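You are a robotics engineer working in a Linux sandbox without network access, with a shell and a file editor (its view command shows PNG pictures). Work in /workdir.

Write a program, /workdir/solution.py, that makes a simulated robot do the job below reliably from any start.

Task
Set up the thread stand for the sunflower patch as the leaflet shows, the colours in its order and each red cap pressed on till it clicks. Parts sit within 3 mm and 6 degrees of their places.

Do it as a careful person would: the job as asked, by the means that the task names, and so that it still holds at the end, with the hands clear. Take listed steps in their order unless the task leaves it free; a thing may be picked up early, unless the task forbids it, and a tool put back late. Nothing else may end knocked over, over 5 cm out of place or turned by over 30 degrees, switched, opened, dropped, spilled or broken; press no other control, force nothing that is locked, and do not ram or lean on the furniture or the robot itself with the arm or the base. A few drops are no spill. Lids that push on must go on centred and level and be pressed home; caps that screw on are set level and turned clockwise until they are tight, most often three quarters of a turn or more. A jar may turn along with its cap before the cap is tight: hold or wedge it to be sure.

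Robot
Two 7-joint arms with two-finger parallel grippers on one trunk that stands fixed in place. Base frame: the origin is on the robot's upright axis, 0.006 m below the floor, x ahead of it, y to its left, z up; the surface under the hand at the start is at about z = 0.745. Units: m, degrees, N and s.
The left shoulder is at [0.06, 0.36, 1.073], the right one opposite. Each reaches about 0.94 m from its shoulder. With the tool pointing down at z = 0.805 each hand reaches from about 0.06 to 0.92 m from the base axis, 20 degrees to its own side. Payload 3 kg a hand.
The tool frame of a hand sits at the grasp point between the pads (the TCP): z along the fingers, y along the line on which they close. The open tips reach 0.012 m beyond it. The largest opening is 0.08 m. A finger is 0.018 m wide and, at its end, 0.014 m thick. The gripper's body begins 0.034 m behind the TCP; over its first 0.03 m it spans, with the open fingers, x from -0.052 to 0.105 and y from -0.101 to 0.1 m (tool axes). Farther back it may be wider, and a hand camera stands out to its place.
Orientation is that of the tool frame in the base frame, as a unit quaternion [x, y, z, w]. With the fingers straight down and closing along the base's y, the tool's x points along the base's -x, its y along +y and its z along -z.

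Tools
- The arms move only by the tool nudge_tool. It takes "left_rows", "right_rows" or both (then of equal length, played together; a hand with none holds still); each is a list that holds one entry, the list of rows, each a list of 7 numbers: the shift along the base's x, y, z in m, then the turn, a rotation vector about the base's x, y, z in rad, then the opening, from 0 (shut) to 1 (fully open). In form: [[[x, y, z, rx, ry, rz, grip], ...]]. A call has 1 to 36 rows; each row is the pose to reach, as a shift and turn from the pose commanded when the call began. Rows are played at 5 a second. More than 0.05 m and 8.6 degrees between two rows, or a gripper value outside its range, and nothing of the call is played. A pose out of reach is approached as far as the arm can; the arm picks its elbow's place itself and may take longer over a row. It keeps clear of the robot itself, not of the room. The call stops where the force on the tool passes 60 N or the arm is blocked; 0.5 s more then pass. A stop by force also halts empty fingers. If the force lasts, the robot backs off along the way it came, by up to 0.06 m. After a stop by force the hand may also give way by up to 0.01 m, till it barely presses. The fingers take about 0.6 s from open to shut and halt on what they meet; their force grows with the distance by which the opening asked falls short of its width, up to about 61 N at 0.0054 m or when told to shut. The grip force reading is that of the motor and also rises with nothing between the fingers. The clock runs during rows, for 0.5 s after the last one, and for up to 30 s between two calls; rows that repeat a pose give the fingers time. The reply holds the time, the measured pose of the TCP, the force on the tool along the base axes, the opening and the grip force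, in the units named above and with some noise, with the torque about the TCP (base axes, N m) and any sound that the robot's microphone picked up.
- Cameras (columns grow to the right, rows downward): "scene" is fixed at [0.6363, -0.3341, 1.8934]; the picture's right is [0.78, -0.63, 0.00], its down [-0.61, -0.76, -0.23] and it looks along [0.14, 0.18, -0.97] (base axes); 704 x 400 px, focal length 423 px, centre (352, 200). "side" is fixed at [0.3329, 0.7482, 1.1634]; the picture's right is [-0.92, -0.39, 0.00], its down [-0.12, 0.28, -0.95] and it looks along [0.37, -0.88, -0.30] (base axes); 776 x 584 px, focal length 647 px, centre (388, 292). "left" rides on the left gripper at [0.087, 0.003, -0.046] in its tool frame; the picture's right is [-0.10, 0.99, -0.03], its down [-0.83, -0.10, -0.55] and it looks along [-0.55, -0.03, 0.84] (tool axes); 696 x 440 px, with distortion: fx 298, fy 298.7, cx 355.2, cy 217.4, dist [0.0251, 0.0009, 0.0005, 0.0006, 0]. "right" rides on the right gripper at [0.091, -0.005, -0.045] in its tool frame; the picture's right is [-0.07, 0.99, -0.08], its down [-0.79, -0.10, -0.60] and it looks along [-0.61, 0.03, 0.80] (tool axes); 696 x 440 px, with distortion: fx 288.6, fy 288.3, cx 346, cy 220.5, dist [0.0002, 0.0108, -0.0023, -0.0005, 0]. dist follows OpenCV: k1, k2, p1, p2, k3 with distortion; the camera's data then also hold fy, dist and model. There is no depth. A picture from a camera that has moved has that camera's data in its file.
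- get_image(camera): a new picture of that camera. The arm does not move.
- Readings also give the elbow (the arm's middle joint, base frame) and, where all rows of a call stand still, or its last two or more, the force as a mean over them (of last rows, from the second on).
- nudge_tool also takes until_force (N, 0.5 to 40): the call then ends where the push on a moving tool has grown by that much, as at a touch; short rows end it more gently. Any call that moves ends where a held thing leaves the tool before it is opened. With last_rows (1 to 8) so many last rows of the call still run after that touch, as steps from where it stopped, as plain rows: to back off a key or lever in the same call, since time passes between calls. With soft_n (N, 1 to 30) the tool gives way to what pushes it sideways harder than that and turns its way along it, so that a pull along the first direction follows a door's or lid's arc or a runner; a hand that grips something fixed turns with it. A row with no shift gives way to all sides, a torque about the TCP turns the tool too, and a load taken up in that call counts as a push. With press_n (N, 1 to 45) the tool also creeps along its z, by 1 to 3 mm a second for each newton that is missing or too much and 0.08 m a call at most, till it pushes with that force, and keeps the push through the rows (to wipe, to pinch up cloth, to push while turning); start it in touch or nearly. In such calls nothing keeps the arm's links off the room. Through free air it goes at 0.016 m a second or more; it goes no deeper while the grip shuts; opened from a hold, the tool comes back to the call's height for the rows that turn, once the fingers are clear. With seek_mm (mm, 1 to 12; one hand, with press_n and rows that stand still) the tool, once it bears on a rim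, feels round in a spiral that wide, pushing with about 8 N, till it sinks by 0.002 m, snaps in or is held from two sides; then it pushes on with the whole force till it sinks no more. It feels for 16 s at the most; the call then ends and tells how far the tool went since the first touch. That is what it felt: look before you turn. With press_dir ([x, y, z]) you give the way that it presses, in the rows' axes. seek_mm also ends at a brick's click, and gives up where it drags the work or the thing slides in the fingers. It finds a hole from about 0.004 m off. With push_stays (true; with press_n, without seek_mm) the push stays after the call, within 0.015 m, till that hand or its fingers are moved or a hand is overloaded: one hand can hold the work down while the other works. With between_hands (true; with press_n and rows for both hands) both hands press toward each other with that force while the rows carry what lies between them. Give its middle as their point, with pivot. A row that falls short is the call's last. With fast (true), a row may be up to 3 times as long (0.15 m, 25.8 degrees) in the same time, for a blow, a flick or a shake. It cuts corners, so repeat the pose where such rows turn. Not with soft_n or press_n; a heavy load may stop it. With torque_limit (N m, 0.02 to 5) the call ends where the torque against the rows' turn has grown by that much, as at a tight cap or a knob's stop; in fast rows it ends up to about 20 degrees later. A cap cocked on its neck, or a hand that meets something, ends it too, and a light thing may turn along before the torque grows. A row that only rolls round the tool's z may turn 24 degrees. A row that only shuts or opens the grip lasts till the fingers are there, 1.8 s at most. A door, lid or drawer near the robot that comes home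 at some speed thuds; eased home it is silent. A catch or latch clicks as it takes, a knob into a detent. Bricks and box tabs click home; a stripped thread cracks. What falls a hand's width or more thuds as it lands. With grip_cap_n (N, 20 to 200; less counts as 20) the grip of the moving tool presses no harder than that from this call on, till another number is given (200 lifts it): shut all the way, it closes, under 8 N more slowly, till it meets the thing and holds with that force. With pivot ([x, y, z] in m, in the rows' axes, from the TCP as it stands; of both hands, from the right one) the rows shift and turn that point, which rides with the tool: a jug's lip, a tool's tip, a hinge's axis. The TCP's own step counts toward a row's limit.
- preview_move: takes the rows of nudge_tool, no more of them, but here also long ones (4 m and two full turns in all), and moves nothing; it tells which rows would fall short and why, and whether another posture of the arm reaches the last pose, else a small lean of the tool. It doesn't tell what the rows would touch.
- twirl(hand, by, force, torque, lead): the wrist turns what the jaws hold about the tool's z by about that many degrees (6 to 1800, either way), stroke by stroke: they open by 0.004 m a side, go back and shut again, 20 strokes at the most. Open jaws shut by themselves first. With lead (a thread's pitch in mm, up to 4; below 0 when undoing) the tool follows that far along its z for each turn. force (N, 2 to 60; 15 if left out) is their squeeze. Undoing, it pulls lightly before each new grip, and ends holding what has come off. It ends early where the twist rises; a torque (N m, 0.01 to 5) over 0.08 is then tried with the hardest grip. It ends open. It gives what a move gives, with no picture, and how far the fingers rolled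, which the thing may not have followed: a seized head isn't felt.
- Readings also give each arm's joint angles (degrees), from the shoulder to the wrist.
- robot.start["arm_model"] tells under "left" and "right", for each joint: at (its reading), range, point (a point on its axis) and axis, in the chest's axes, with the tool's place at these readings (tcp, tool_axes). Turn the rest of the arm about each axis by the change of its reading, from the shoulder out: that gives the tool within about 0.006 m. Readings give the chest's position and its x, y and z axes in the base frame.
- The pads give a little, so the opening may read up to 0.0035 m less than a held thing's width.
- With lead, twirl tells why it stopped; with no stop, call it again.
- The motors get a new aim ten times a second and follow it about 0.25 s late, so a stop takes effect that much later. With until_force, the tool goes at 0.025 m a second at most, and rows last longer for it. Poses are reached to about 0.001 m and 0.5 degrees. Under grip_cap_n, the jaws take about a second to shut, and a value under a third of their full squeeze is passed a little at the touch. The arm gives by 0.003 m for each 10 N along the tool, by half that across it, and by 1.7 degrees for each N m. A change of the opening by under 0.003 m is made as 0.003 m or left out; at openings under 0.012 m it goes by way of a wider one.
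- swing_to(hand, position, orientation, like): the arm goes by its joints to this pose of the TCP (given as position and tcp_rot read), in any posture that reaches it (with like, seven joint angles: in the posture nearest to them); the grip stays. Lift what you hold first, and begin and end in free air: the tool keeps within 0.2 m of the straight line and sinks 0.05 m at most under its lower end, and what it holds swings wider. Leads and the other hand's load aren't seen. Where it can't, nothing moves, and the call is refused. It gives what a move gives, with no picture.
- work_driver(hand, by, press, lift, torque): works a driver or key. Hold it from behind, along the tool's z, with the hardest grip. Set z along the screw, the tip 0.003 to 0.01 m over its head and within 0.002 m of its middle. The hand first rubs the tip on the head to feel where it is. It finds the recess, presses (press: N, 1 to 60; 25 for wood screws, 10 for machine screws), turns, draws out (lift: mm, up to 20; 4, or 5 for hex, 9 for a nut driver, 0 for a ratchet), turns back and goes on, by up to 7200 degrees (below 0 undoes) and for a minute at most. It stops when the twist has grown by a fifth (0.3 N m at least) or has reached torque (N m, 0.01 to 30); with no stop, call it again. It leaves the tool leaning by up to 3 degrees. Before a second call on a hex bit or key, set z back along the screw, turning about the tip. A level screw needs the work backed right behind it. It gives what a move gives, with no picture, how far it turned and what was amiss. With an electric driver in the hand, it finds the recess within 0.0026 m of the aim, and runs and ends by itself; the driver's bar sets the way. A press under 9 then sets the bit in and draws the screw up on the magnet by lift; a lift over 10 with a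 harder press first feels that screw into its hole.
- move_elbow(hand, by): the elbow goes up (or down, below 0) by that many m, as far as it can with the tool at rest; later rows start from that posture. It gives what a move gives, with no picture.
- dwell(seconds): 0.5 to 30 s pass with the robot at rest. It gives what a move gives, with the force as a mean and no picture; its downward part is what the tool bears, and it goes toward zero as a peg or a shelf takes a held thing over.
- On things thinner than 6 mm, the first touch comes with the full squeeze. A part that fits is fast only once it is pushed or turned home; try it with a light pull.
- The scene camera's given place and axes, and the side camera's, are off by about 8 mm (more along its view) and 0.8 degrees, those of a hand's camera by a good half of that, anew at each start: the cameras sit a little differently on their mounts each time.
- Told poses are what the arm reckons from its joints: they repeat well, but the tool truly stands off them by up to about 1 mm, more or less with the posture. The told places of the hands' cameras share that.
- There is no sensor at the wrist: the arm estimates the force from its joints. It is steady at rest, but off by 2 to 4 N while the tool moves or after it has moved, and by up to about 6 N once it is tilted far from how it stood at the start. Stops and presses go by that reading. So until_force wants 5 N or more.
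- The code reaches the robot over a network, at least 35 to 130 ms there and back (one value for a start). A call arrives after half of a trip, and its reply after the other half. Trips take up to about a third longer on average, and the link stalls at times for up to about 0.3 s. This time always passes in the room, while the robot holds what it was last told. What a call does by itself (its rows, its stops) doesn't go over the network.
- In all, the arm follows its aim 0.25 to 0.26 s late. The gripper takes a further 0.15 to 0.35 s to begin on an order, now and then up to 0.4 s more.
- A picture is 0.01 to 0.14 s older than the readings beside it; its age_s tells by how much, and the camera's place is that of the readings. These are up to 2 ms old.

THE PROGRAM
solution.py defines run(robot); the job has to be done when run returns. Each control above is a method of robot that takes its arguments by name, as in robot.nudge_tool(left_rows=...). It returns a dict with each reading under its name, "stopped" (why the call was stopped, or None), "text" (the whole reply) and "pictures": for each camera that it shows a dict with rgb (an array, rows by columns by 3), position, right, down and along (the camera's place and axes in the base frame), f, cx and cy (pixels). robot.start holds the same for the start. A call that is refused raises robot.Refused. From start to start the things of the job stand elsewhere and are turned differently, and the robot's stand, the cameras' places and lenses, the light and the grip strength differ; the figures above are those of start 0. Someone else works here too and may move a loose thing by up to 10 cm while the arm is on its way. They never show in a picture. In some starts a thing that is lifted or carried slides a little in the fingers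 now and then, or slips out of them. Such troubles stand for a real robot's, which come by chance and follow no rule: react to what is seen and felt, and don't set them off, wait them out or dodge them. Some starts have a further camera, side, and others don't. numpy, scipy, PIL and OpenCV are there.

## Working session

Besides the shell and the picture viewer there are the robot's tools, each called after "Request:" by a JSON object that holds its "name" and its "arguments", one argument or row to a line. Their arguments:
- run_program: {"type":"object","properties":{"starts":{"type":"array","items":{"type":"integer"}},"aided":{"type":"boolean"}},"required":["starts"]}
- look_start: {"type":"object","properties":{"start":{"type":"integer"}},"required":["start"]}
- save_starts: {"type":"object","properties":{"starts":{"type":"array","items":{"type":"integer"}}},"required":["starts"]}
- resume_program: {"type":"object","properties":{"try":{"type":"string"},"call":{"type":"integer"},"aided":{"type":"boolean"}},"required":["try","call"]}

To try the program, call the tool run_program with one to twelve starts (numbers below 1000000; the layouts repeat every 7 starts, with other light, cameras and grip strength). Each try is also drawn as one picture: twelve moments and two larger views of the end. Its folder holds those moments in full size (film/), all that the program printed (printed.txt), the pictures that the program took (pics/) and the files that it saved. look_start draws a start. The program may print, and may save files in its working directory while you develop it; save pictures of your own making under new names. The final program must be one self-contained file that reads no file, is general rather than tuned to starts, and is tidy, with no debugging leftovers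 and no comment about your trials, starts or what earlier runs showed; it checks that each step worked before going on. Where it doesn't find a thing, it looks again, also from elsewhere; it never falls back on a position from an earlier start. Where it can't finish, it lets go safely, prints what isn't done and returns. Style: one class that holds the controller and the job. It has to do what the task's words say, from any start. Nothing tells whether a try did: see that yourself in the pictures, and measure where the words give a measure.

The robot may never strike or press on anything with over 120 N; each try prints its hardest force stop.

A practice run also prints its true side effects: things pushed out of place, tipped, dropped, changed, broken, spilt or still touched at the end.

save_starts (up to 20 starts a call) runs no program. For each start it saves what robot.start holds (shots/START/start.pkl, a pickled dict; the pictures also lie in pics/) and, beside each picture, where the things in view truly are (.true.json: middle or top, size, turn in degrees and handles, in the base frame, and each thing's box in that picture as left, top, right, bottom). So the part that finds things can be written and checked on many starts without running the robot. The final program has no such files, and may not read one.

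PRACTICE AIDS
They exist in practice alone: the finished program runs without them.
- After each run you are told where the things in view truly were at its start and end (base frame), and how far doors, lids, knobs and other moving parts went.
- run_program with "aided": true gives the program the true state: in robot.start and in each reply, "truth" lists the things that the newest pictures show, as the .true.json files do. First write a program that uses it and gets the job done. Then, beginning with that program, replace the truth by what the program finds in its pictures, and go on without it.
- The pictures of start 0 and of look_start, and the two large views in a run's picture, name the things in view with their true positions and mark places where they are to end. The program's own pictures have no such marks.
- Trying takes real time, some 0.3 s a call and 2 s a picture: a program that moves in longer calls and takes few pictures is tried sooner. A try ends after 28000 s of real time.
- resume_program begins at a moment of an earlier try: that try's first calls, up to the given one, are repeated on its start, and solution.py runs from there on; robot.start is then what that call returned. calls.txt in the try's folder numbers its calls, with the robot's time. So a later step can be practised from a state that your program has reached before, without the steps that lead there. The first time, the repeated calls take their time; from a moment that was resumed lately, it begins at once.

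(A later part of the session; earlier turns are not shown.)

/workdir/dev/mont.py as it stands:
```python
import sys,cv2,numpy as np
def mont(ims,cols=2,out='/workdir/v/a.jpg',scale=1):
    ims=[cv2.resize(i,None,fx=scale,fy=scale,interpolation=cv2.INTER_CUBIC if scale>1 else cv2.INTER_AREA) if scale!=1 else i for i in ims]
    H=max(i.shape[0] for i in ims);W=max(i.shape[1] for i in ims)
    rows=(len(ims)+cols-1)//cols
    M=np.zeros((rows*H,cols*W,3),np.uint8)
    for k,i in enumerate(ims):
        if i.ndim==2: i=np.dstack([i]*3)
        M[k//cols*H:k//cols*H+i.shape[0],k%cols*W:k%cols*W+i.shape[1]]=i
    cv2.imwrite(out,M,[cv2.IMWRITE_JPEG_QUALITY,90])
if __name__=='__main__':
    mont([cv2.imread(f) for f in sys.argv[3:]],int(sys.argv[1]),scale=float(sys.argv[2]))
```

View /workdir/v/a.jpg

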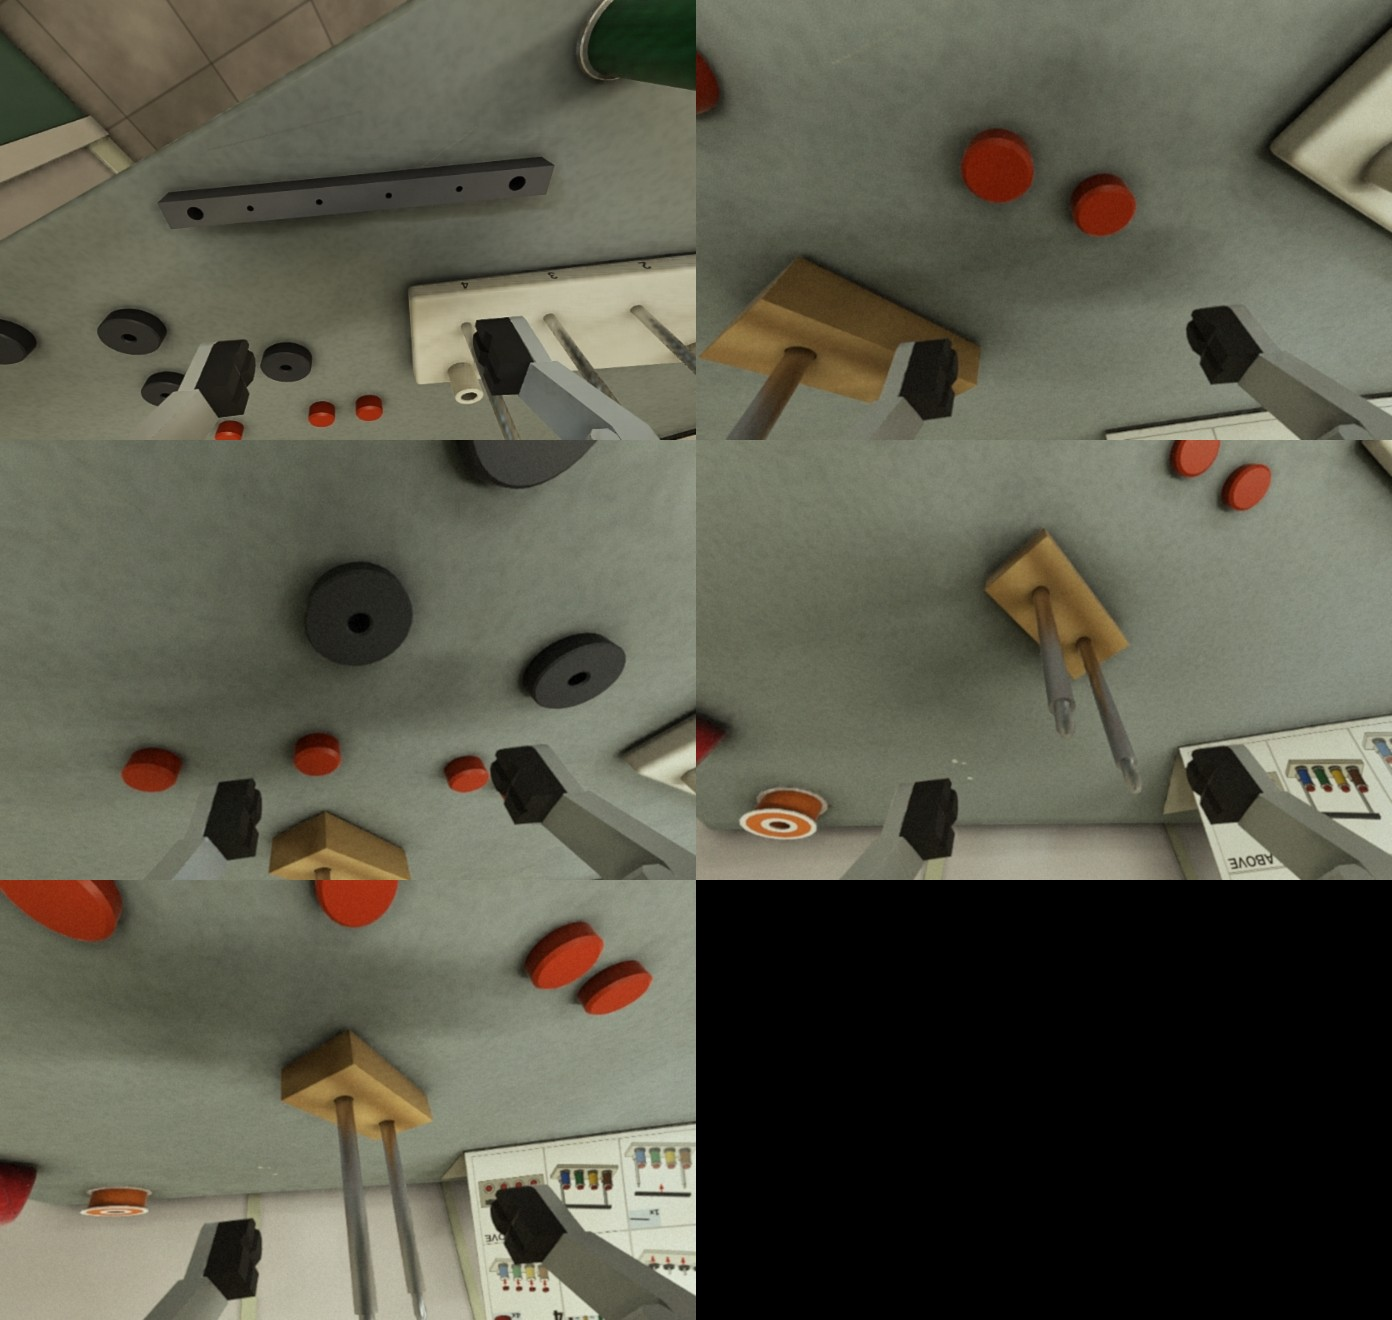

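View /workdir/v/b.jpg

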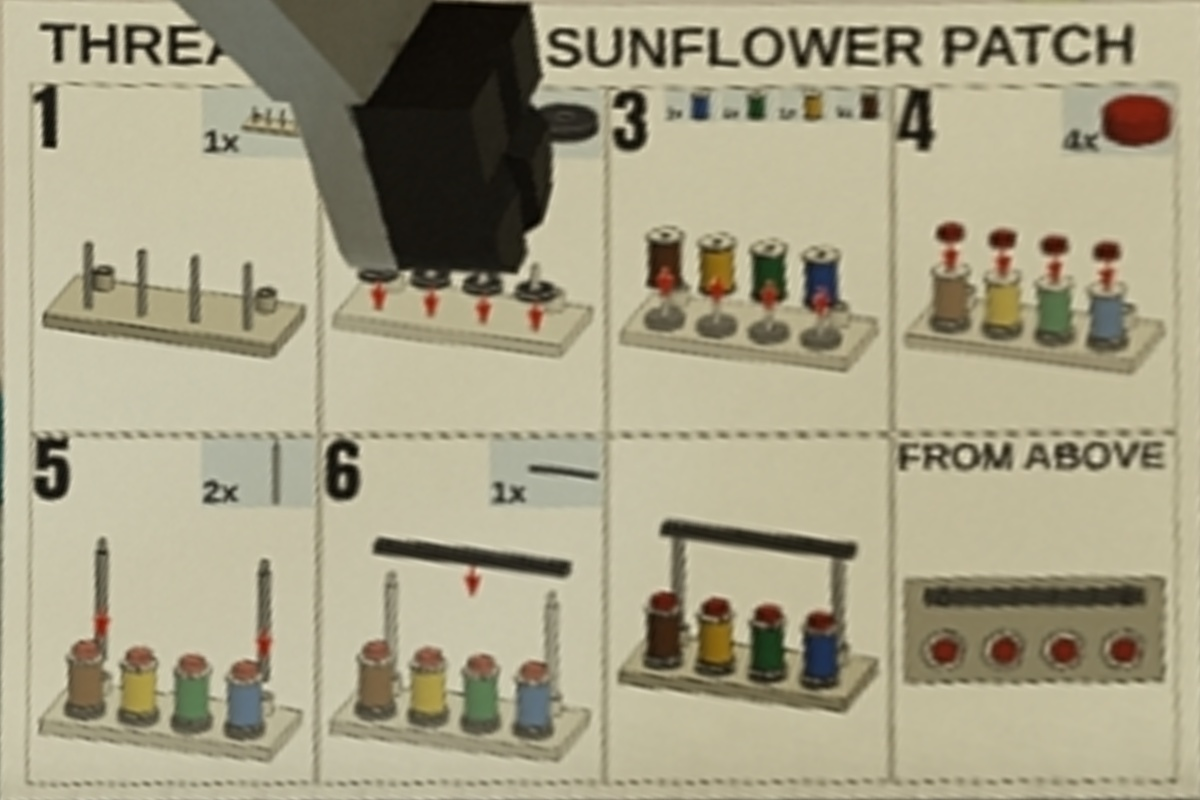

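```bash
cd /workdir; cat > dev/kin.py <<'EOF'
import numpy as np
from scipy.spatial.transform import Rotation as Rot
def attitude(heading,pitch,roll=0.):
    """heading: where the fingers lean to and the camera stands; pitch: lean from vertical"""
    h,p,r=np.broadcast_arrays(heading,pitch,roll)
    return Rot.from_euler('ZXY',np.stack([h,180+r,p],-1),degrees=True).as_matrix()
class Kin:
    def __init__(s,m,chest):
        s.at=np.radians(m['at']); s.lim=np.radians(m['range']); s.pt=np.array(m['point'])+chest; s.ax=np.array(m['axis']); s.ax/=np.linalg.norm(s.ax,axis=1)[:,None]
        s.tcp=np.array(m['tcp'])+chest; s.R=Rot.from_matrix(np.array(m['tool_axes']).T).as_matrix()
        s.K=np.array([np.cross(np.eye(3),a) for a in s.ax])
    def fk(s,q):
        q=np.atleast_2d(q); n=len(q); R=np.tile(np.eye(3),(n,1,1)); t=np.zeros((n,3)); P=[];A=[]
        for j in range(7):
            P.append(R@s.pt[j]+t); A.append(R@s.ax[j]); a=(q[:,j]-s.at[j])[:,None,None]
            R=R@(np.eye(3)+np.sin(a)*s.K[j]+(1-np.cos(a))*(s.K[j]@s.K[j])); t=P[-1]-R@s.pt[j]
        return R@s.tcp+t,R@s.R,np.stack(P,1),np.stack(A,1)
    def ik(s,p,R,q0,it=80):
        q=np.array(np.broadcast_to(q0,(len(R),7))); lo=s.lim[:,0]+np.radians(4);hi=s.lim[:,1]-np.radians(4); lo[3]=np.radians(33)
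        for i in range(it):
            t,M,P,A=s.fk(q)
            e=np.hstack([p-t,0.3*Rot.from_matrix(R@M.transpose(0,2,1)).as_rotvec()])
            J=np.concatenate([np.cross(A,t[:,None]-P),0.3*A],2).transpose(0,2,1)
            for k in range(2):
                dq=(J.transpose(0,2,1)@np.linalg.solve(J@J.transpose(0,2,1)+2e-4*np.eye(6),e[...,None]))[...,0]
                J=J*~(((q<=lo)&(dq<0))|((q>=hi)&(dq>0)))[:,None,:]
            q=np.clip(q+dq/np.maximum(1,abs(dq).max(1)/0.2)[:,None],lo,hi)
        return q,np.linalg.norm(e,axis=1)
EOF
python3 -c "
import sys;sys.path.insert(0,'dev')
from kin import *
import pickle,glob,time
np.set_printoptions(suppress=True,linewidth=200,precision=4)
d=pickle.load(open('shots/0/start.pkl','rb'))
K={h:Kin(d['arm_model'][h],np.array(d['chest position'])) for h in('left','right')}
print(attitude(0,35),attitude(180,0))
for f in sorted(glob.glob('runs/002_start0/*.pkl')):
    r=pickle.load(open(f,'rb')); h=list(r['pictures'])[0]
    if h+'_position' not in r: print(list(r)); break
    print(h,(K[h].fk(np.radians(r[h+'_joint angles']))[0]-r[h+'_position'])*1000)
print(K['left'].fk(np.radians([35.4, 49.8, 7.5, 76.8, -7.2, 54.1, 9.3]))[0],[ 0.619 , -0.1229,  0.8463])
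print(K['right'].fk(np.radians([-4.4, 38.0, 1.3, 105.7, 0.8, 11.1, -3.9]))[0],[ 0.7801, -0.3992,  0.8614])
def scan(h,p):
    sg=1 if h=='left' else -1
    rad=np.degrees(np.arctan2(p[1]-sg*.36,p[0]-.06)); print(h,p,'radial',round(rad),'dist',round(np.hypot(p[1]-sg*.36,p[0]-.06),3))
    H=np.arange(-180,180,10.)
    for th in (-12,0,15,25,35,45):
        q0=np.tile(np.radians([-sg*rad,35,0,100,0,40,0]),(len(H),1)); q0[:,6]=np.radians(np.clip((sg*(H-rad)+50)%360-230,-200,110))
        q,e=K[h].ik(np.array(p),attitude(H,th),q0)
        print('%3d'%th,''.join('#' if x<5e-4 else '.' for x in e[:18])+'|'+''.join('#' if x<5e-4 else '.' for x in e[18:]))
t=time.time()
scan('right',[0.525,-0.393,0.76]);scan('right',[0.65,-0.39,0.76]);scan('right',[0.861,-0.38,0.76]);scan('right',[0.827,0.025,0.86]);scan('left',[0.937,0.215,0.8]);scan('right',[0.836,-0.095,0.91]);scan('left',[0.836,-0.095,0.91]);scan('right',[0.847,-0.04,0.91]);scan('right',[0.6,-0.12,0.76]);print(time.time()-t)
"
```

```text
[[ 0.8192  0.      0.5736]
 [ 0.     -1.     -0.    ]
 [ 0.5736  0.     -0.8192]] [[-1.  0.  0.]
 [ 0.  1.  0.]
 [ 0.  0. -1.]]
['stopped', 'text', 'taken', 'truth', 'pictures']
[[ 0.6189 -0.1237  0.8469]] [0.619, -0.1229, 0.8463]
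[[ 0.7802 -0.4001  0.8609]] [0.7801, -0.3992, 0.8614]
right [0.525, -0.393, 0.76] radial -4 dist 0.466
-12 ##################|##################
  0 ##################|##################
 15 ##################|##################
 25 ##################|##################
 35 ###############...|....##############
 45 ##############....|.....#############
right [0.65, -0.39, 0.76] radial -3 dist 0.591
-12 ##################|##################
  0 ##################|##################
 15 ##################|##################
 25 ##################|##################
 35 ##################|##################
 45 ################..|...###############
right [0.861, -0.38, 0.76] radial -1 dist 0.801
-12 #########.........|..........########
  0 ..................|..................
 15 ..........########|#########.........
 25 ..........########|#########.........
 35 ..........########|####.####.........
 45 ..........########|####.###..........
right [0.827, 0.025, 0.86] radial 27 dist 0.858
-12 ..................|..................
  0 ..................|..................
 15 ..................|..................
 25 ................##|#######...........
 35 ...............###|#######.#.........
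 45 ...............###|#######.#.........
left [0.937, 0.215, 0.8] radial -9 dist 0.889
-12 ..................|..................
  0 ..................|..................
 15 ..................|..................
 25 ..................|..................
 35 ................##|##................
 45 ...............###|###...............
right [0.836, -0.095, 0.91] radial 19 dist 0.82
-12 #########.........|.............#####
  0 ..................|..................
 15 .............#####|##########........
 25 .............#####|##########........
 35 ............######|##########........
 45 ............######|##########........
left [0.836, -0.095, 0.91] radial -30 dist 0.9
-12 ..................|..................
  0 ..................|..................
 15 ..................|..................
 25 ..................|..................
 35 .............#####|..................
 45 ............######|##................
right [0.847, -0.04, 0.91] radial 22 dist 0.85
-12 ..................|..................
  0 ..................|..................
 15 ..................|######............
 25 ...............###|#######...........
 35 ..............####|#######.#.........
 45 ..............####|#######.#.........
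right [0.6, -0.12, 0.76] radial 24 dist 0.591
-12 ##################|##################
  0 ##################|##################
 15 ##################|##################
 25 ##################|##################
 35 ##################|##################
 45 ##################|......############
1.7297348976135254
```

```bash
cd /workdir; cat > dev/base1.py <<'EOF'
import numpy as np, cv2, pickle
from scipy.spatial.transform import Rotation as Rot
np.set_printoptions(suppress=True,linewidth=200,precision=4)
def att(h,p,r=0): return Rot.from_euler('ZXY',[h,180+r,p],degrees=True)
class B:
    def __init__(s, robot):
        s.r=robot; s.last=dict(robot.start); s.grip={h:min(1,robot.start[h+'_gripper_width']/0.0799) for h in('left','right')}; s.n=0
        s.cmd={h:s.pose(h) for h in s.grip}; s.hp={'left':np.array([180.,0]),'right':np.array([-180.,0])}
    def pose(s,h): return np.array(s.last[h+'_position']),Rot.from_quat(s.last[h+'_tcp_rot'])
    def call(s,h,rows,**k):
        rep=s.r.nudge_tool(**{h+'_rows':[[list(map(float,r)) for r in rows]]},**k); s.last.update(rep); return rep
    def show(s,h,rep,tag='go'):
        p1,R1=s.pose(h); p,R=s.cmd[h]
        extra=[l for l in rep['text'].split('\n') if not l.startswith(('left_','right_','chest','time_s')) and 'joints allow' not in l]
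        print(tag,h,rep.get('time_s'),np.round(p1,4),'err',np.round((p1-p)*1000,1),np.round(np.degrees((R1*R.inv()).as_rotvec()),1),rep['stopped'],'F',s.last[h+'_contact_force'],'w',s.last[h+'_gripper_width'],s.last[h+'_grasp_force'],np.round(s.last[h+'_joint angles']),extra)
    def go(s,h,p=None,hp=None,g=None,step=0.045,hold=0,**k):
        p0,R0=s.cmd[h]
        if g is not None: s.grip[h]=g
        d=np.zeros(3) if p is None else np.array(p)-p0
        a0=s.hp[h]; a1=a0 if hp is None else np.array(hp,float)
        n=int(max(1,np.ceil(np.linalg.norm(d)/step),np.ceil(np.linalg.norm(a1-a0)/7.5)))
        rows=[[*(d*i/n),*(att(*(a0+(a1-a0)*i/n))*R0.inv()).as_rotvec(),s.grip[h]] for i in range(1,n+1)]
        rep=s.call(h,rows+rows[-1:]*hold,**k)
        s.cmd[h]=(p0+d,att(*a1)); s.hp[h]=a1
        s.show(h,rep)
        if rep['stopped'] or 'out of reach' in rep['text']: s.cmd[h]=s.pose(h)
        return rep
    def by(s,h,d,**k): return s.go(h,s.cmd[h][0]+np.array(d),**k)
    def pic(s,h,tag):
        rep=s.r.get_image(camera=h); s.last.update(rep)
        pickle.dump({k:v for k,v in s.last.items() if k!='arm_model'},open(f'p{s.n:03d}_{tag}.pkl','wb')); s.n+=1
        return rep
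    def look(s,h,tgt,dist,hd,pitch,tag='v'):
        R=att(hd,pitch)
        cam=np.array([0.087,0,-0.046]); al=np.array([-0.5,0,0.866])
        s.go(h,np.array(tgt)-R.apply(cam+al*dist),(hd,pitch),hold=1); s.pic(h,tag)
EOF
cat dev/base1.py > solution.py; cat >> solution.py <<'EOF'
def run(robot):
    b=B(robot)
    pickle.dump(robot.start,open('start.pkl','wb'))
    b.go('left',[0.45,0.4,1.05],(180,0))
    h='right'
    c=[0.72,-0.22,0.75]
    b.look(h,c,0.3,-160,0); b.look(h,[0.66,-0.22,0.75],0.3,-160,20); b.look(h,[0.68,-0.22,0.75],0.3,-90,30); b.look(h,c,0.3,-20,30); b.look(h,c,0.3,20,10)
    b.look(h,[0.62,-0.36,0.75],0.25,0,25);b.look(h,[0.86,-0.39,0.75],0.3,0,30);b.look(h,[0.82,-0.39,0.75],0.3,-30,35); b.look(h,[0.87,-0.39,0.9],0.12,20,30)
    b.look(h,[0.8,-0.06,0.76],0.25,0,30); b.look(h,[0.8,-0.06,0.76],0.21,-20,35); b.look(h,[0.76,-0.12,0.76],0.21,-30,30); b.look(h,[0.84,0.0,0.76],0.21,20,35)
    for d in ([0,0,0],[0.0005,0,0],[0.0005,0,0],[0,0.0005,0],[0,0.0005,0],[-0.001,-0.001,0],[0,0,0.02],[0,0,-0.02]): b.by(h,d)
    b.last.update(robot.dwell(seconds=1)); b.show(h,b.last,'dwell')
    b.look(h,[0.76,-0.12,0.76],0.21,-110,10);b.look(h,[0.78,-0.08,0.76],0.21,-160,-10);b.look(h,[0.78,-0.08,0.78],0.21,-200,-20)
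    b.go(h,[0.6,-0.15,0.95],(-120,20)); b.look(h,[0.606,-0.115,0.755],0.2,-125,25); b.look(h,[0.606,-0.115,0.755],0.19,-35,30)
    for g in (0.5,0.25,0):
        b.by(h,[0,0,0],g=g); b.pic(h,'grip')
EOF
```

```text
(no output)
```

Request:
{"name": "run_program", "arguments": {
  "starts": [0,7]
}}

```text
start 0: the program ran to its end; ended at 61 s after 53 calls; force stops 0; side effects: none; picture: runs/003_start0/film.png
truly, at the start (base frame, m): thread stand base middle [0.8, -0.06, 0.794], turned -123.0 degrees; reel seat middle [0.691, -0.264, 0.751], turned -146.0 degrees; brown embroidery reel middle [0.704, 0.26, 0.775], turned -133.0 degrees; reel seat middle [0.525, -0.393, 0.751], turned -112.0 degrees; yellow embroidery reel middle [0.897, 0.197, 0.775], turned -112.0 degrees; reel seat middle [0.585, -0.316, 0.751], turned -66.0 degrees; green embroidery reel middle [0.627, 0.025, 0.775], turned -105.0 degrees; reel seat middle [0.647, -0.368, 0.751], turned -87.0 degrees; blue embroidery reel middle [0.828, 0.132, 0.775], turned -98.0 degrees; guide mast middle [0.897, -0.375, 0.828], turned 45.0 degrees; guide mast middle [0.85, -0.408, 0.828], turned -57.0 degrees; thread guide bar middle [0.606, -0.115, 0.752], turned -125.0 degrees; reel cap middle [0.797, -0.26, 0.752], turned -107.0 degrees; reel cap middle [0.773, -0.302, 0.752], turned -133.0 degrees; reel cap middle [0.733, -0.396, 0.752], turned -104.0 degrees; reel cap middle [0.729, -0.488, 0.752], turned -87.0 degrees
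truly, at the end (base frame, m): thread stand base middle [0.8, -0.06, 0.794], turned -123.0 degrees; reel seat middle [0.691, -0.264, 0.751], turned -146.0 degrees; brown embroidery reel middle [0.704, 0.26, 0.775], turned -133.0 degrees; reel seat middle [0.525, -0.393, 0.751], turned -112.0 degrees; yellow embroidery reel middle [0.897, 0.197, 0.775], turned -112.0 degrees; reel seat middle [0.585, -0.316, 0.751], turned -66.0 degrees; green embroidery reel middle [0.627, 0.025, 0.775], turned -105.0 degrees; reel seat middle [0.647, -0.368, 0.751], turned -87.0 degrees; blue embroidery reel middle [0.828, 0.132, 0.775], turned -98.0 degrees; guide mast middle [0.897, -0.375, 0.828], turned 45.0 degrees; guide mast middle [0.85, -0.408, 0.828], turned -57.0 degrees; thread guide bar middle [0.606, -0.115, 0.752], turned -125.0 degrees; reel cap middle [0.797, -0.26, 0.752], turned -107.0 degrees; reel cap middle [0.773, -0.302, 0.752], turned -133.0 degrees; reel cap middle [0.733, -0.396, 0.752], turned -104.0 degrees; reel cap middle [0.729, -0.488, 0.752], turned -87.0 degrees
7811 -0.0223  0.8813] err [-0.5 -0.7 -0.3] [ 0.1  0.1 -0.3] None F [0.8, -0.6, 1.5] w 0.0799 0.1 [  10.   49.   15.   87.  -46.   13. -141.] []
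go right 34.8 [ 0.7818 -0.0213  0.8813] err [ 0.2 -0.2 -0.3] [-0.   0.  -0.3] None F [1.1, -1.3, 1.3] w 0.0799 0.0 [  10.   49.   15.   87.  -46.   14. -141.] []
go right 35.6 [ 0.7809 -0.0208  0.8813] err [-0.7 -0.2 -0.3] [-0.   0.  -0.3] None F [1.2, -1.0, 1.9] w 0.0799 0.0 [  10.   49.   15.   87.  -46.   13. -141.] []
go right 36.4 [ 0.7803 -0.0219  0.8813] err [-0.3 -0.3 -0.3] [-0.   0.  -0.3] None F [1.0, -1.4, 1.2] w 0.0799 0.1 [  10.   49.   15.   88.  -46.   13. -140.] []
go right 37.2 [ 0.7808 -0.0217  0.9014] err [ 0.2 -0.1 -0.2] [-0.1  0.1 -0.3] None F [1.9, -1.0, 0.9] w 0.0799 0.1 [   9.   47.   17.   88.  -45.   15. -142.] []
go right 38.0 [ 0.78   -0.0222  0.8822] err [-0.6 -0.6  0.6] [ 0.1  0.1 -0.3] None F [2.3, -1.5, 2.6] w 0.0799 0.0 [  10.   48.   15.   88.  -46.   13. -140.] []
dwell right 39.6 [ 0.7798 -0.0218  0.882 ] err [-0.8 -0.2  0.4] [ 0.1  0.1 -0.3] None F [2.8, -0.9, 2.2] w 0.0799 0.1 [  10.   48.   15.   88.  -46.   13. -140.] []
go right 44.0 [ 0.7614 -0.1144  0.8977] err [-0.6  0.1  0.8] [ 0.1  0.  -0.2] None F [1.3, 0.4, 1.5] w 0.0799 0.0 [ 22.  51.  -2.  65.  -6.  71. -46.] []
go right 46.6 [ 0.7409 -0.0947  0.8902] err [-0.3 -0.6 -0.5] [ 0.1 -0.  -0.1] None F [0.9, -0.4, 2.3] w 0.0799 0.1 [27. 39. -6. 92.  6. 40. -2.] []
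go right 48.7 [ 0.7202 -0.0581  0.9014] err [-0.2  0.2 -0.1] [ 0.1 -0.1 -0.1] None F [2.0, -1.6, 1.4] w 0.0799 0.1 [ 50.  40. -27.  96.   2.  34.  49.] []
go right 51.8 [ 0.5999 -0.1509  0.9502] err [-0.1 -0.9  0.2] [-0.1 -0.4  0.1] None F [1.3, -0.2, 0.8] w 0.0799 0.1 [ 32.  22.  -8. 105. -10.  69. -31.] []
go right 53.4 [ 0.6296 -0.0804  0.8752] err [-0.5  0.2 -0.6] [-0.2  0.   0.2] None F [1.4, -0.8, 0.6] w 0.0799 0.1 [ 35.  42.  -8.  84.  -6.  77. -24.] []
go right 56.9 [ 0.5627 -0.0849  0.8617] err [-0.4  0.1  0. ] [-0.2  0.2 -0. ] None F [1.7, -0.9, 1.7] w 0.0799 0.0 [ 38.  22.  -6. 126. -54.  32. -66.] []
go right 58.2 [ 0.5627 -0.0847  0.8616] err [-0.4  0.3 -0.1] [ 0.1 -0.1 -0. ] None F [2.4, -2.0, 2.0] w 0.04 0.1 [ 38.  22.  -6. 126. -54.  32. -66.] []
go right 59.5 [ 0.5626 -0.0847  0.8615] err [-0.5  0.3 -0.2] [ 0.1 -0.1 -0. ] None F [2.3, -2.0, 1.9] w 0.02 0.0 [ 38.  22.  -6. 126. -54.  32. -66.] []
go right 60.7 [ 0.5626 -0.0847  0.8615] err [-0.5  0.3 -0.2] [ 0.1 -0.1 -0. ] None F [2.3, -1.9, 1.9] w 0.0 47.0 [ 38.  22.  -6. 126. -54.  32. -66.] []

start 7: the program ran to its end; ended at 59 s after 53 calls; force stops 0; side effects: none; picture: runs/003_start7/film.png
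truly, at the start (base frame, m): thread stand base middle [0.8, -0.06, 0.794], turned -123.0 degrees; reel seat middle [0.691, -0.264, 0.751], turned -146.0 degrees; brown embroidery reel middle [0.704, 0.26, 0.775], turned -133.0 degrees; reel seat middle [0.525, -0.393, 0.751], turned -112.0 degrees; yellow embroidery reel middle [0.897, 0.197, 0.775], turned -112.0 degrees; reel seat middle [0.585, -0.316, 0.751], turned -66.0 degrees; green embroidery reel middle [0.627, 0.025, 0.775], turned -105.0 degrees; reel seat middle [0.647, -0.368, 0.751], turned -87.0 degrees; blue embroidery reel middle [0.828, 0.132, 0.775], turned -98.0 degrees; guide mast middle [0.897, -0.375, 0.828], turned 45.0 degrees; guide mast middle [0.85, -0.408, 0.828], turned -57.0 degrees; thread guide bar middle [0.606, -0.115, 0.752], turned -125.0 degrees; reel cap middle [0.797, -0.26, 0.752], turned -107.0 degrees; reel cap middle [0.773, -0.302, 0.752], turned -133.0 degrees; reel cap middle [0.733, -0.396, 0.752], turned -104.0 degrees; reel cap middle [0.729, -0.488, 0.752], turned -87.0 degrees
truly, at the end (base frame, m): thread stand base middle [0.8, -0.06, 0.794], turned -123.0 degrees; reel seat middle [0.691, -0.264, 0.751], turned -146.0 degrees; brown embroidery reel middle [0.704, 0.26, 0.775], turned -133.0 degrees; reel seat middle [0.525, -0.393, 0.751], turned -112.0 degrees; yellow embroidery reel middle [0.897, 0.197, 0.775], turned -112.0 degrees; reel seat middle [0.585, -0.316, 0.751], turned -66.0 degrees; green embroidery reel middle [0.627, 0.025, 0.775], turned -105.0 degrees; reel seat middle [0.647, -0.368, 0.751], turned -87.0 degrees; blue embroidery reel middle [0.828, 0.132, 0.775], turned -98.0 degrees; guide mast middle [0.897, -0.375, 0.828],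 turned 45.0 degrees; guide mast middle [0.85, -0.408, 0.828], turned -57.0 degrees; thread guide bar middle [0.606, -0.115, 0.752], turned -125.0 degrees; reel cap middle [0.797, -0.26, 0.752], turned -107.0 degrees; reel cap middle [0.773, -0.302, 0.752], turned -133.0 degrees; reel cap middle [0.733, -0.396, 0.752], turned -104.0 degrees; reel cap middle [0.729, -0.488, 0.752], turned -87.0 degrees
  14. -139.] []
go right 32.5 [ 0.7812 -0.0212  0.8818] err [-0.4  0.4  0.2] [ 0.2 -0.1 -0. ] None F [-0.8, -0.2, 1.8] w 0.08 0.1 [   8.   49.   18.   87.  -50.   14. -139.] []
go right 33.3 [ 0.7819 -0.0216  0.882 ] err [ 0.3 -0.5  0.4] [ 0.2 -0.1 -0. ] None F [-0.4, -1.1, 1.5] w 0.08 0.1 [   8.   50.   18.   87.  -50.   14. -139.] []
go right 34.1 [ 0.7812 -0.0202  0.8819] err [-0.4  0.4  0.3] [ 0.2 -0.1 -0. ] None F [-0.3, -0.6, 1.6] w 0.08 0.0 [   8.   50.   18.   87.  -50.   14. -139.] []
go right 34.8 [ 0.7806 -0.0216  0.8818] err [-0.   0.   0.2] [ 0.2 -0.1 -0. ] None F [-0.1, -0.9, 2.2] w 0.08 0.1 [   8.   49.   18.   87.  -50.   14. -139.] []
go right 35.6 [ 0.7805 -0.0221  0.9015] err [-0.1 -0.5 -0.1] [ 0.2  0.  -0. ] None F [-0.6, 0.9, -0.3] w 0.08 0.2 [   6.   47.   20.   88.  -49.   16. -140.] []
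go right 36.4 [ 0.7803 -0.0212  0.8825] err [-0.3  0.4  0.9] [ 0.2 -0.2  0.1] None F [-0.1, 0.1, 1.8] w 0.08 0.1 [   8.   49.   18.   87.  -50.   14. -139.] []
dwell right 38.0 [ 0.7803 -0.0214  0.8816] err [-0.3  0.2 -0. ] [ 0.2 -0.1 -0. ] None F [0.2, -0.6, 1.4] w 0.08 0.1 [   8.   49.   18.   87.  -50.   14. -139.] []
go right 42.4 [ 0.7619 -0.115   0.8972] err [-0.1 -0.5  0.3] [ 0.1 -0.1 -0.2] None F [0.0, -0.6, 0.9] w 0.08 0.0 [ 18.  51.   4.  65. -11.  71. -44.] []
go right 44.9 [ 0.741  -0.0942  0.8914] err [-0.2 -0.1  0.7] [-0.   0.1  0. ] None F [0.6, -0.4, -0.5] w 0.08 0.1 [24. 39. -3. 91.  2. 40.  0.] []
go right 46.9 [ 0.7208 -0.0582  0.9021] err [0.4 0.1 0.6] [ 0.1 -0.1  0. ] None F [-0.7, -1.0, 0.3] w 0.08 0.1 [ 45.  38. -22.  96.  -3.  34.  52.] []
go right 50.0 [ 0.6007 -0.1503  0.9504] err [ 0.7 -0.3  0.4] [ 0.3 -0.  -0.1] None F [-0.1, -1.2, 0.7] w 0.08 0.1 [ 26.  22.  -2. 105. -11.  70. -30.] []
go right 51.4 [ 0.6296 -0.0805  0.8757] err [-0.5  0.1 -0.1] [0.  0.  0.1] None F [0.6, -1.5, 0.7] w 0.08 0.0 [ 30.  42.  -1.  84. -10.  77. -22.] []
go right 54.9 [ 0.5624 -0.0851  0.8616] err [-0.7 -0.1 -0.1] [0.1 0.2 0.3] None F [-0.2, 0.2, 1.3] w 0.08 0.0 [ 32.  21.  -0. 126. -56.  33. -65.] []
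go right 56.1 [ 0.5625 -0.085   0.8616] err [-0.6 -0.  -0.1] [0.1 0.2 0.3] None F [-0.4, 0.0, 1.4] w 0.04 0.0 [ 32.  21.  -0. 126. -56.  33. -65.] []
go right 57.4 [ 0.5625 -0.085   0.8617] err [-0.6 -0.   0. ] [0.1 0.2 0.3] None F [-0.4, 0.1, 1.3] w 0.02 0.1 [ 32.  21.  -0. 126. -56.  33. -65.] []
go right 58.7 [ 0.5625 -0.085   0.8617] err [-0.6 -0.   0. ] [0.1 0.2 0.3] None F [-0.3, -0.1, 1.2] w 0.0 44.5 [ 32.  21.  -0. 126. -56.  33. -65.] []
```

```bash
cd /workdir; head -19 runs/003_start0/printed.txt | cut -c1-190; python3 dev/mont.py 2 1 $(ls runs/003_start7/pics/*_right.png | sed -n '5p;10p;11p;13p;16p;22p')
```

```text
go left 3.2 [0.4505 0.3992 1.0504] err [ 0.5 -0.8  0.4] [-0.  0.  0.] None F [-0.4, -1.5, -1.1] w 0.0799 0.1 [  8. -27. -13. 148.  -7.  58.  -0.] []
go right 5.5 [ 0.6609 -0.2419  0.9637] err [ 0.1 -0.4 -0.1] [-0.2  0.2  0. ] None F [0.5, -0.1, 0.8] w 0.0799 0.0 [  7.  18.   5. 111.  -2.  51.  -8.] []
go right 7.0 [ 0.6727 -0.2159  0.9723] err [-0.4 -0.7 -0.2] [-0.1 -0.2  0. ] None F [0.5, -0.1, 1.0] w 0.0799 0.0 [10. 32.  5. 85. -4. 83. -4.] []
go right 10.0 [ 0.6804 -0.1675  0.9671] err [0.4 0.2 0.4] [-0.2  0.1  0.1] None F [1.3, -0.7, 1.3] w 0.0799 0.1 [ 16.  31.  10.  90. -33.  76. -51.] []
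go right 12.9 [ 0.6707 -0.2028  0.967 ] err [-0.1 -0.7  0.3] [-0.1 -0.1  0.2] None F [1.8, -1.9, 0.5] w 0.0799 0.1 [   2.   15.   14.  122.  -50.   26. -104.] []
go right 15.0 [ 0.7431 -0.2123  0.9719] err [-0.3 -0.8  0.4] [0.2 0.1 0. ] None F [1.1, -1.0, 1.8] w 0.0799 0.1 [ -17.   31.   33.   98.  -20.   46. -176.] []
go right 16.9 [ 0.5819 -0.3605  0.9207] err [-0.5 -0.5  0.1] [ 0.3 -0.1  0.2] None F [1.4, -1.5, 0.9] w 0.0799 0.0 [ -31.    6.   27.  148.  -21.    2. -164.] []
go right 19.1 [ 0.8081 -0.3906  0.9669] err [ 0.4 -0.6  0.2] [ 0.1 -0.  -0.1] None F [1.4, -2.6, 1.5] w 0.0799 0.0 [ -24.   33.   23.  101.  -26.   19. -166.] []
go right 21.1 [ 0.7585 -0.3549  0.9619] err [ 0.  -0.4  0.6] [ 0.2 -0.2  0.1] None F [1.2, -0.9, 0.8] w 0.0799 0.0 [   8.   24.   -8.  111.  -45.   19. -109.] []
go right 23.5 [ 0.8205 -0.4081  0.9371] err [-0.3 -0.2  0.4] [0.2 0.1 0.2] None F [2.4, -1.4, 0.7] w 0.0799 0.0 [ -39.   44.   39.   96.  -25.   23. -194.] []
go right 26.2 [ 0.7476 -0.0602  0.9265] err [-0.1 -0.2 -0.2] [-0.2 -0.1 -0.1] None F [1.6, -1.9, 1.7] w 0.0799 0.1 [  17.   36.    8.   98.  -41.   24. -124.] []
go right 27.7 [ 0.7404 -0.0382  0.882 ] err [-0.2  0.2  0.4] [ 0.  -0.4 -0.1] None F [2.0, -2.1, 1.7] w 0.0799 0.0 [ 32.  41.  -5.  93. -48.  30. -92.] []
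go right 29.1 [ 0.7145 -0.0939  0.887 ] err [-0.2 -0.1  0.3] [-0.  -0.1 -0.1] None F [3.0, -0.3, 1.5] w 0.0799 0.1 [ 28.  35.  -4. 101. -43.  34. -90.] []
go right 31.4 [ 0.7811 -0.0223  0.8817] err [ 0.5 -0.7  0.1] [ 0.   0.2 -0.2] None F [-1.0, -0.3, 1.8] w 0.0799 0.1 [  10.   49.   15.   87.  -46.   13. -141.] []
go right 32.3 [ 0.7805 -0.0216  0.8815] err [-0.1  0.  -0.1] [-0.   0.  -0.3] None F [0.7, -0.4, 1.3] w 0.0799 0.1 [  10.   49.   15.   88.  -46.   13. -141.] []
go right 33.2 [ 0.7805 -0.0216  0.8814] err [-0.6  0.  -0.2] [-0.   0.  -0.3] None F [0.7, -0.4, 1.2] w 0.0799 0.0 [  10.   49.   15.   88.  -46.   13. -141.] []
go right 34.0 [ 0.7811 -0.0223  0.8813] err [-0.5 -0.7 -0.3] [ 0.1  0.1 -0.3] None F [0.8, -0.6, 1.5] w 0.0799 0.1 [  10.   49.   15.   87.  -46.   13. -141.] []
go right 34.8 [ 0.7818 -0.0213  0.8813] err [ 0.2 -0.2 -0.3] [-0.   0.  -0.3] None F [1.1, -1.3, 1.3] w 0.0799 0.0 [  10.   49.   15.   87.  -46.   14. -141.] []
go right 35.6 [ 0.7809 -0.0208  0.8813] err [-0.7 -0.2 -0.3] [-0.   0.  -0.3] None F [1.2, -1.0, 1.9] w 0.0799 0.0 [  10.   49.   15.   87.  -46.   13. -141.] []
```

View /workdir/v/a.jpg

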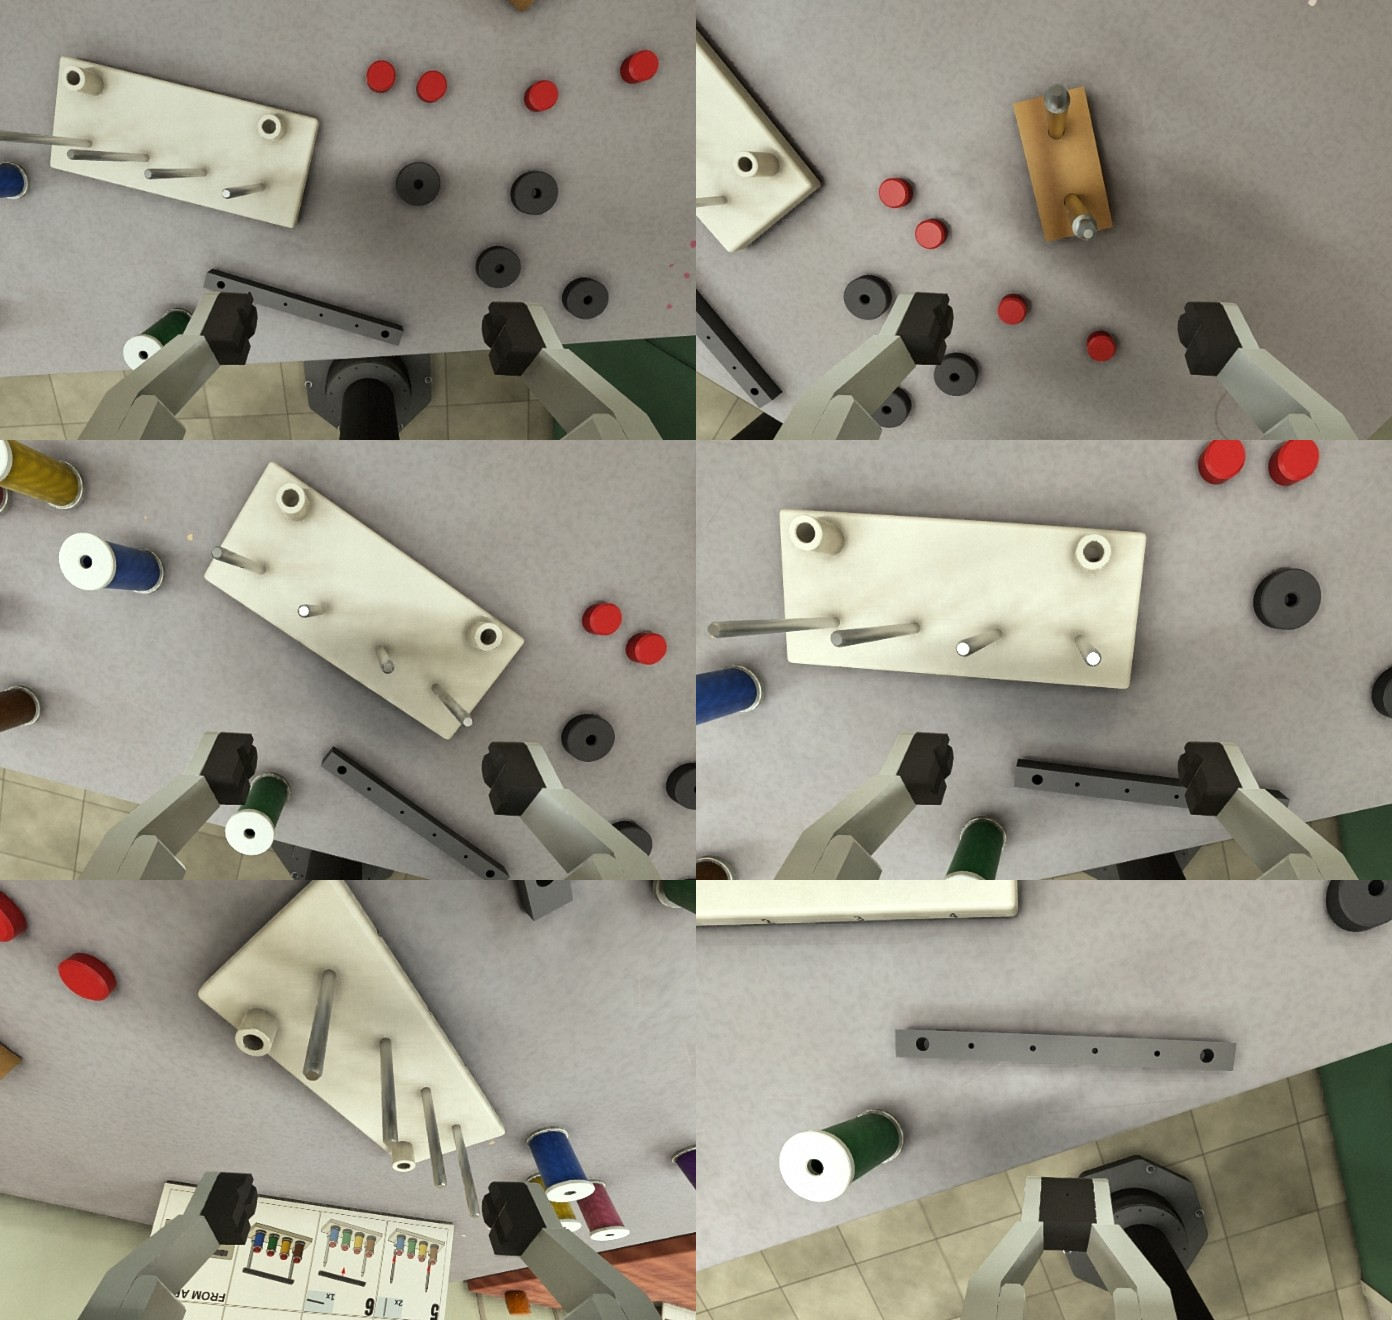

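```bash
cd /workdir; python3 -c "
import sys;sys.path.insert(0,'dev')
from mont import *
import glob
F=sorted(glob.glob('runs/003_start7/pics/*_right.png'))
def c(f,x,y,w): 
    im=cv2.imread(f); im=cv2.copyMakeBorder(im,100,100,100,100,0)
    return cv2.resize(im[y+100-w:y+100+w,x+100-w:x+100+w],(400,400),interpolation=cv2.INTER_CUBIC)
mont([c(F[12],398,130,50),c(F[12],390,215,30),c(F[21],140,270,80),c(F[15],290,150,70),c(F[9],385,215,40),c('runs/002_start0/pics/021_right.png',395,300,65),c('runs/002_start0/pics/015_right.png',300,165,50),c('runs/002_start0/pics/017_right.png',360,172,65),c('runs/002_start0/pics/009_left.png',350,175,70)],3)
"
```

```text
(no output)
```

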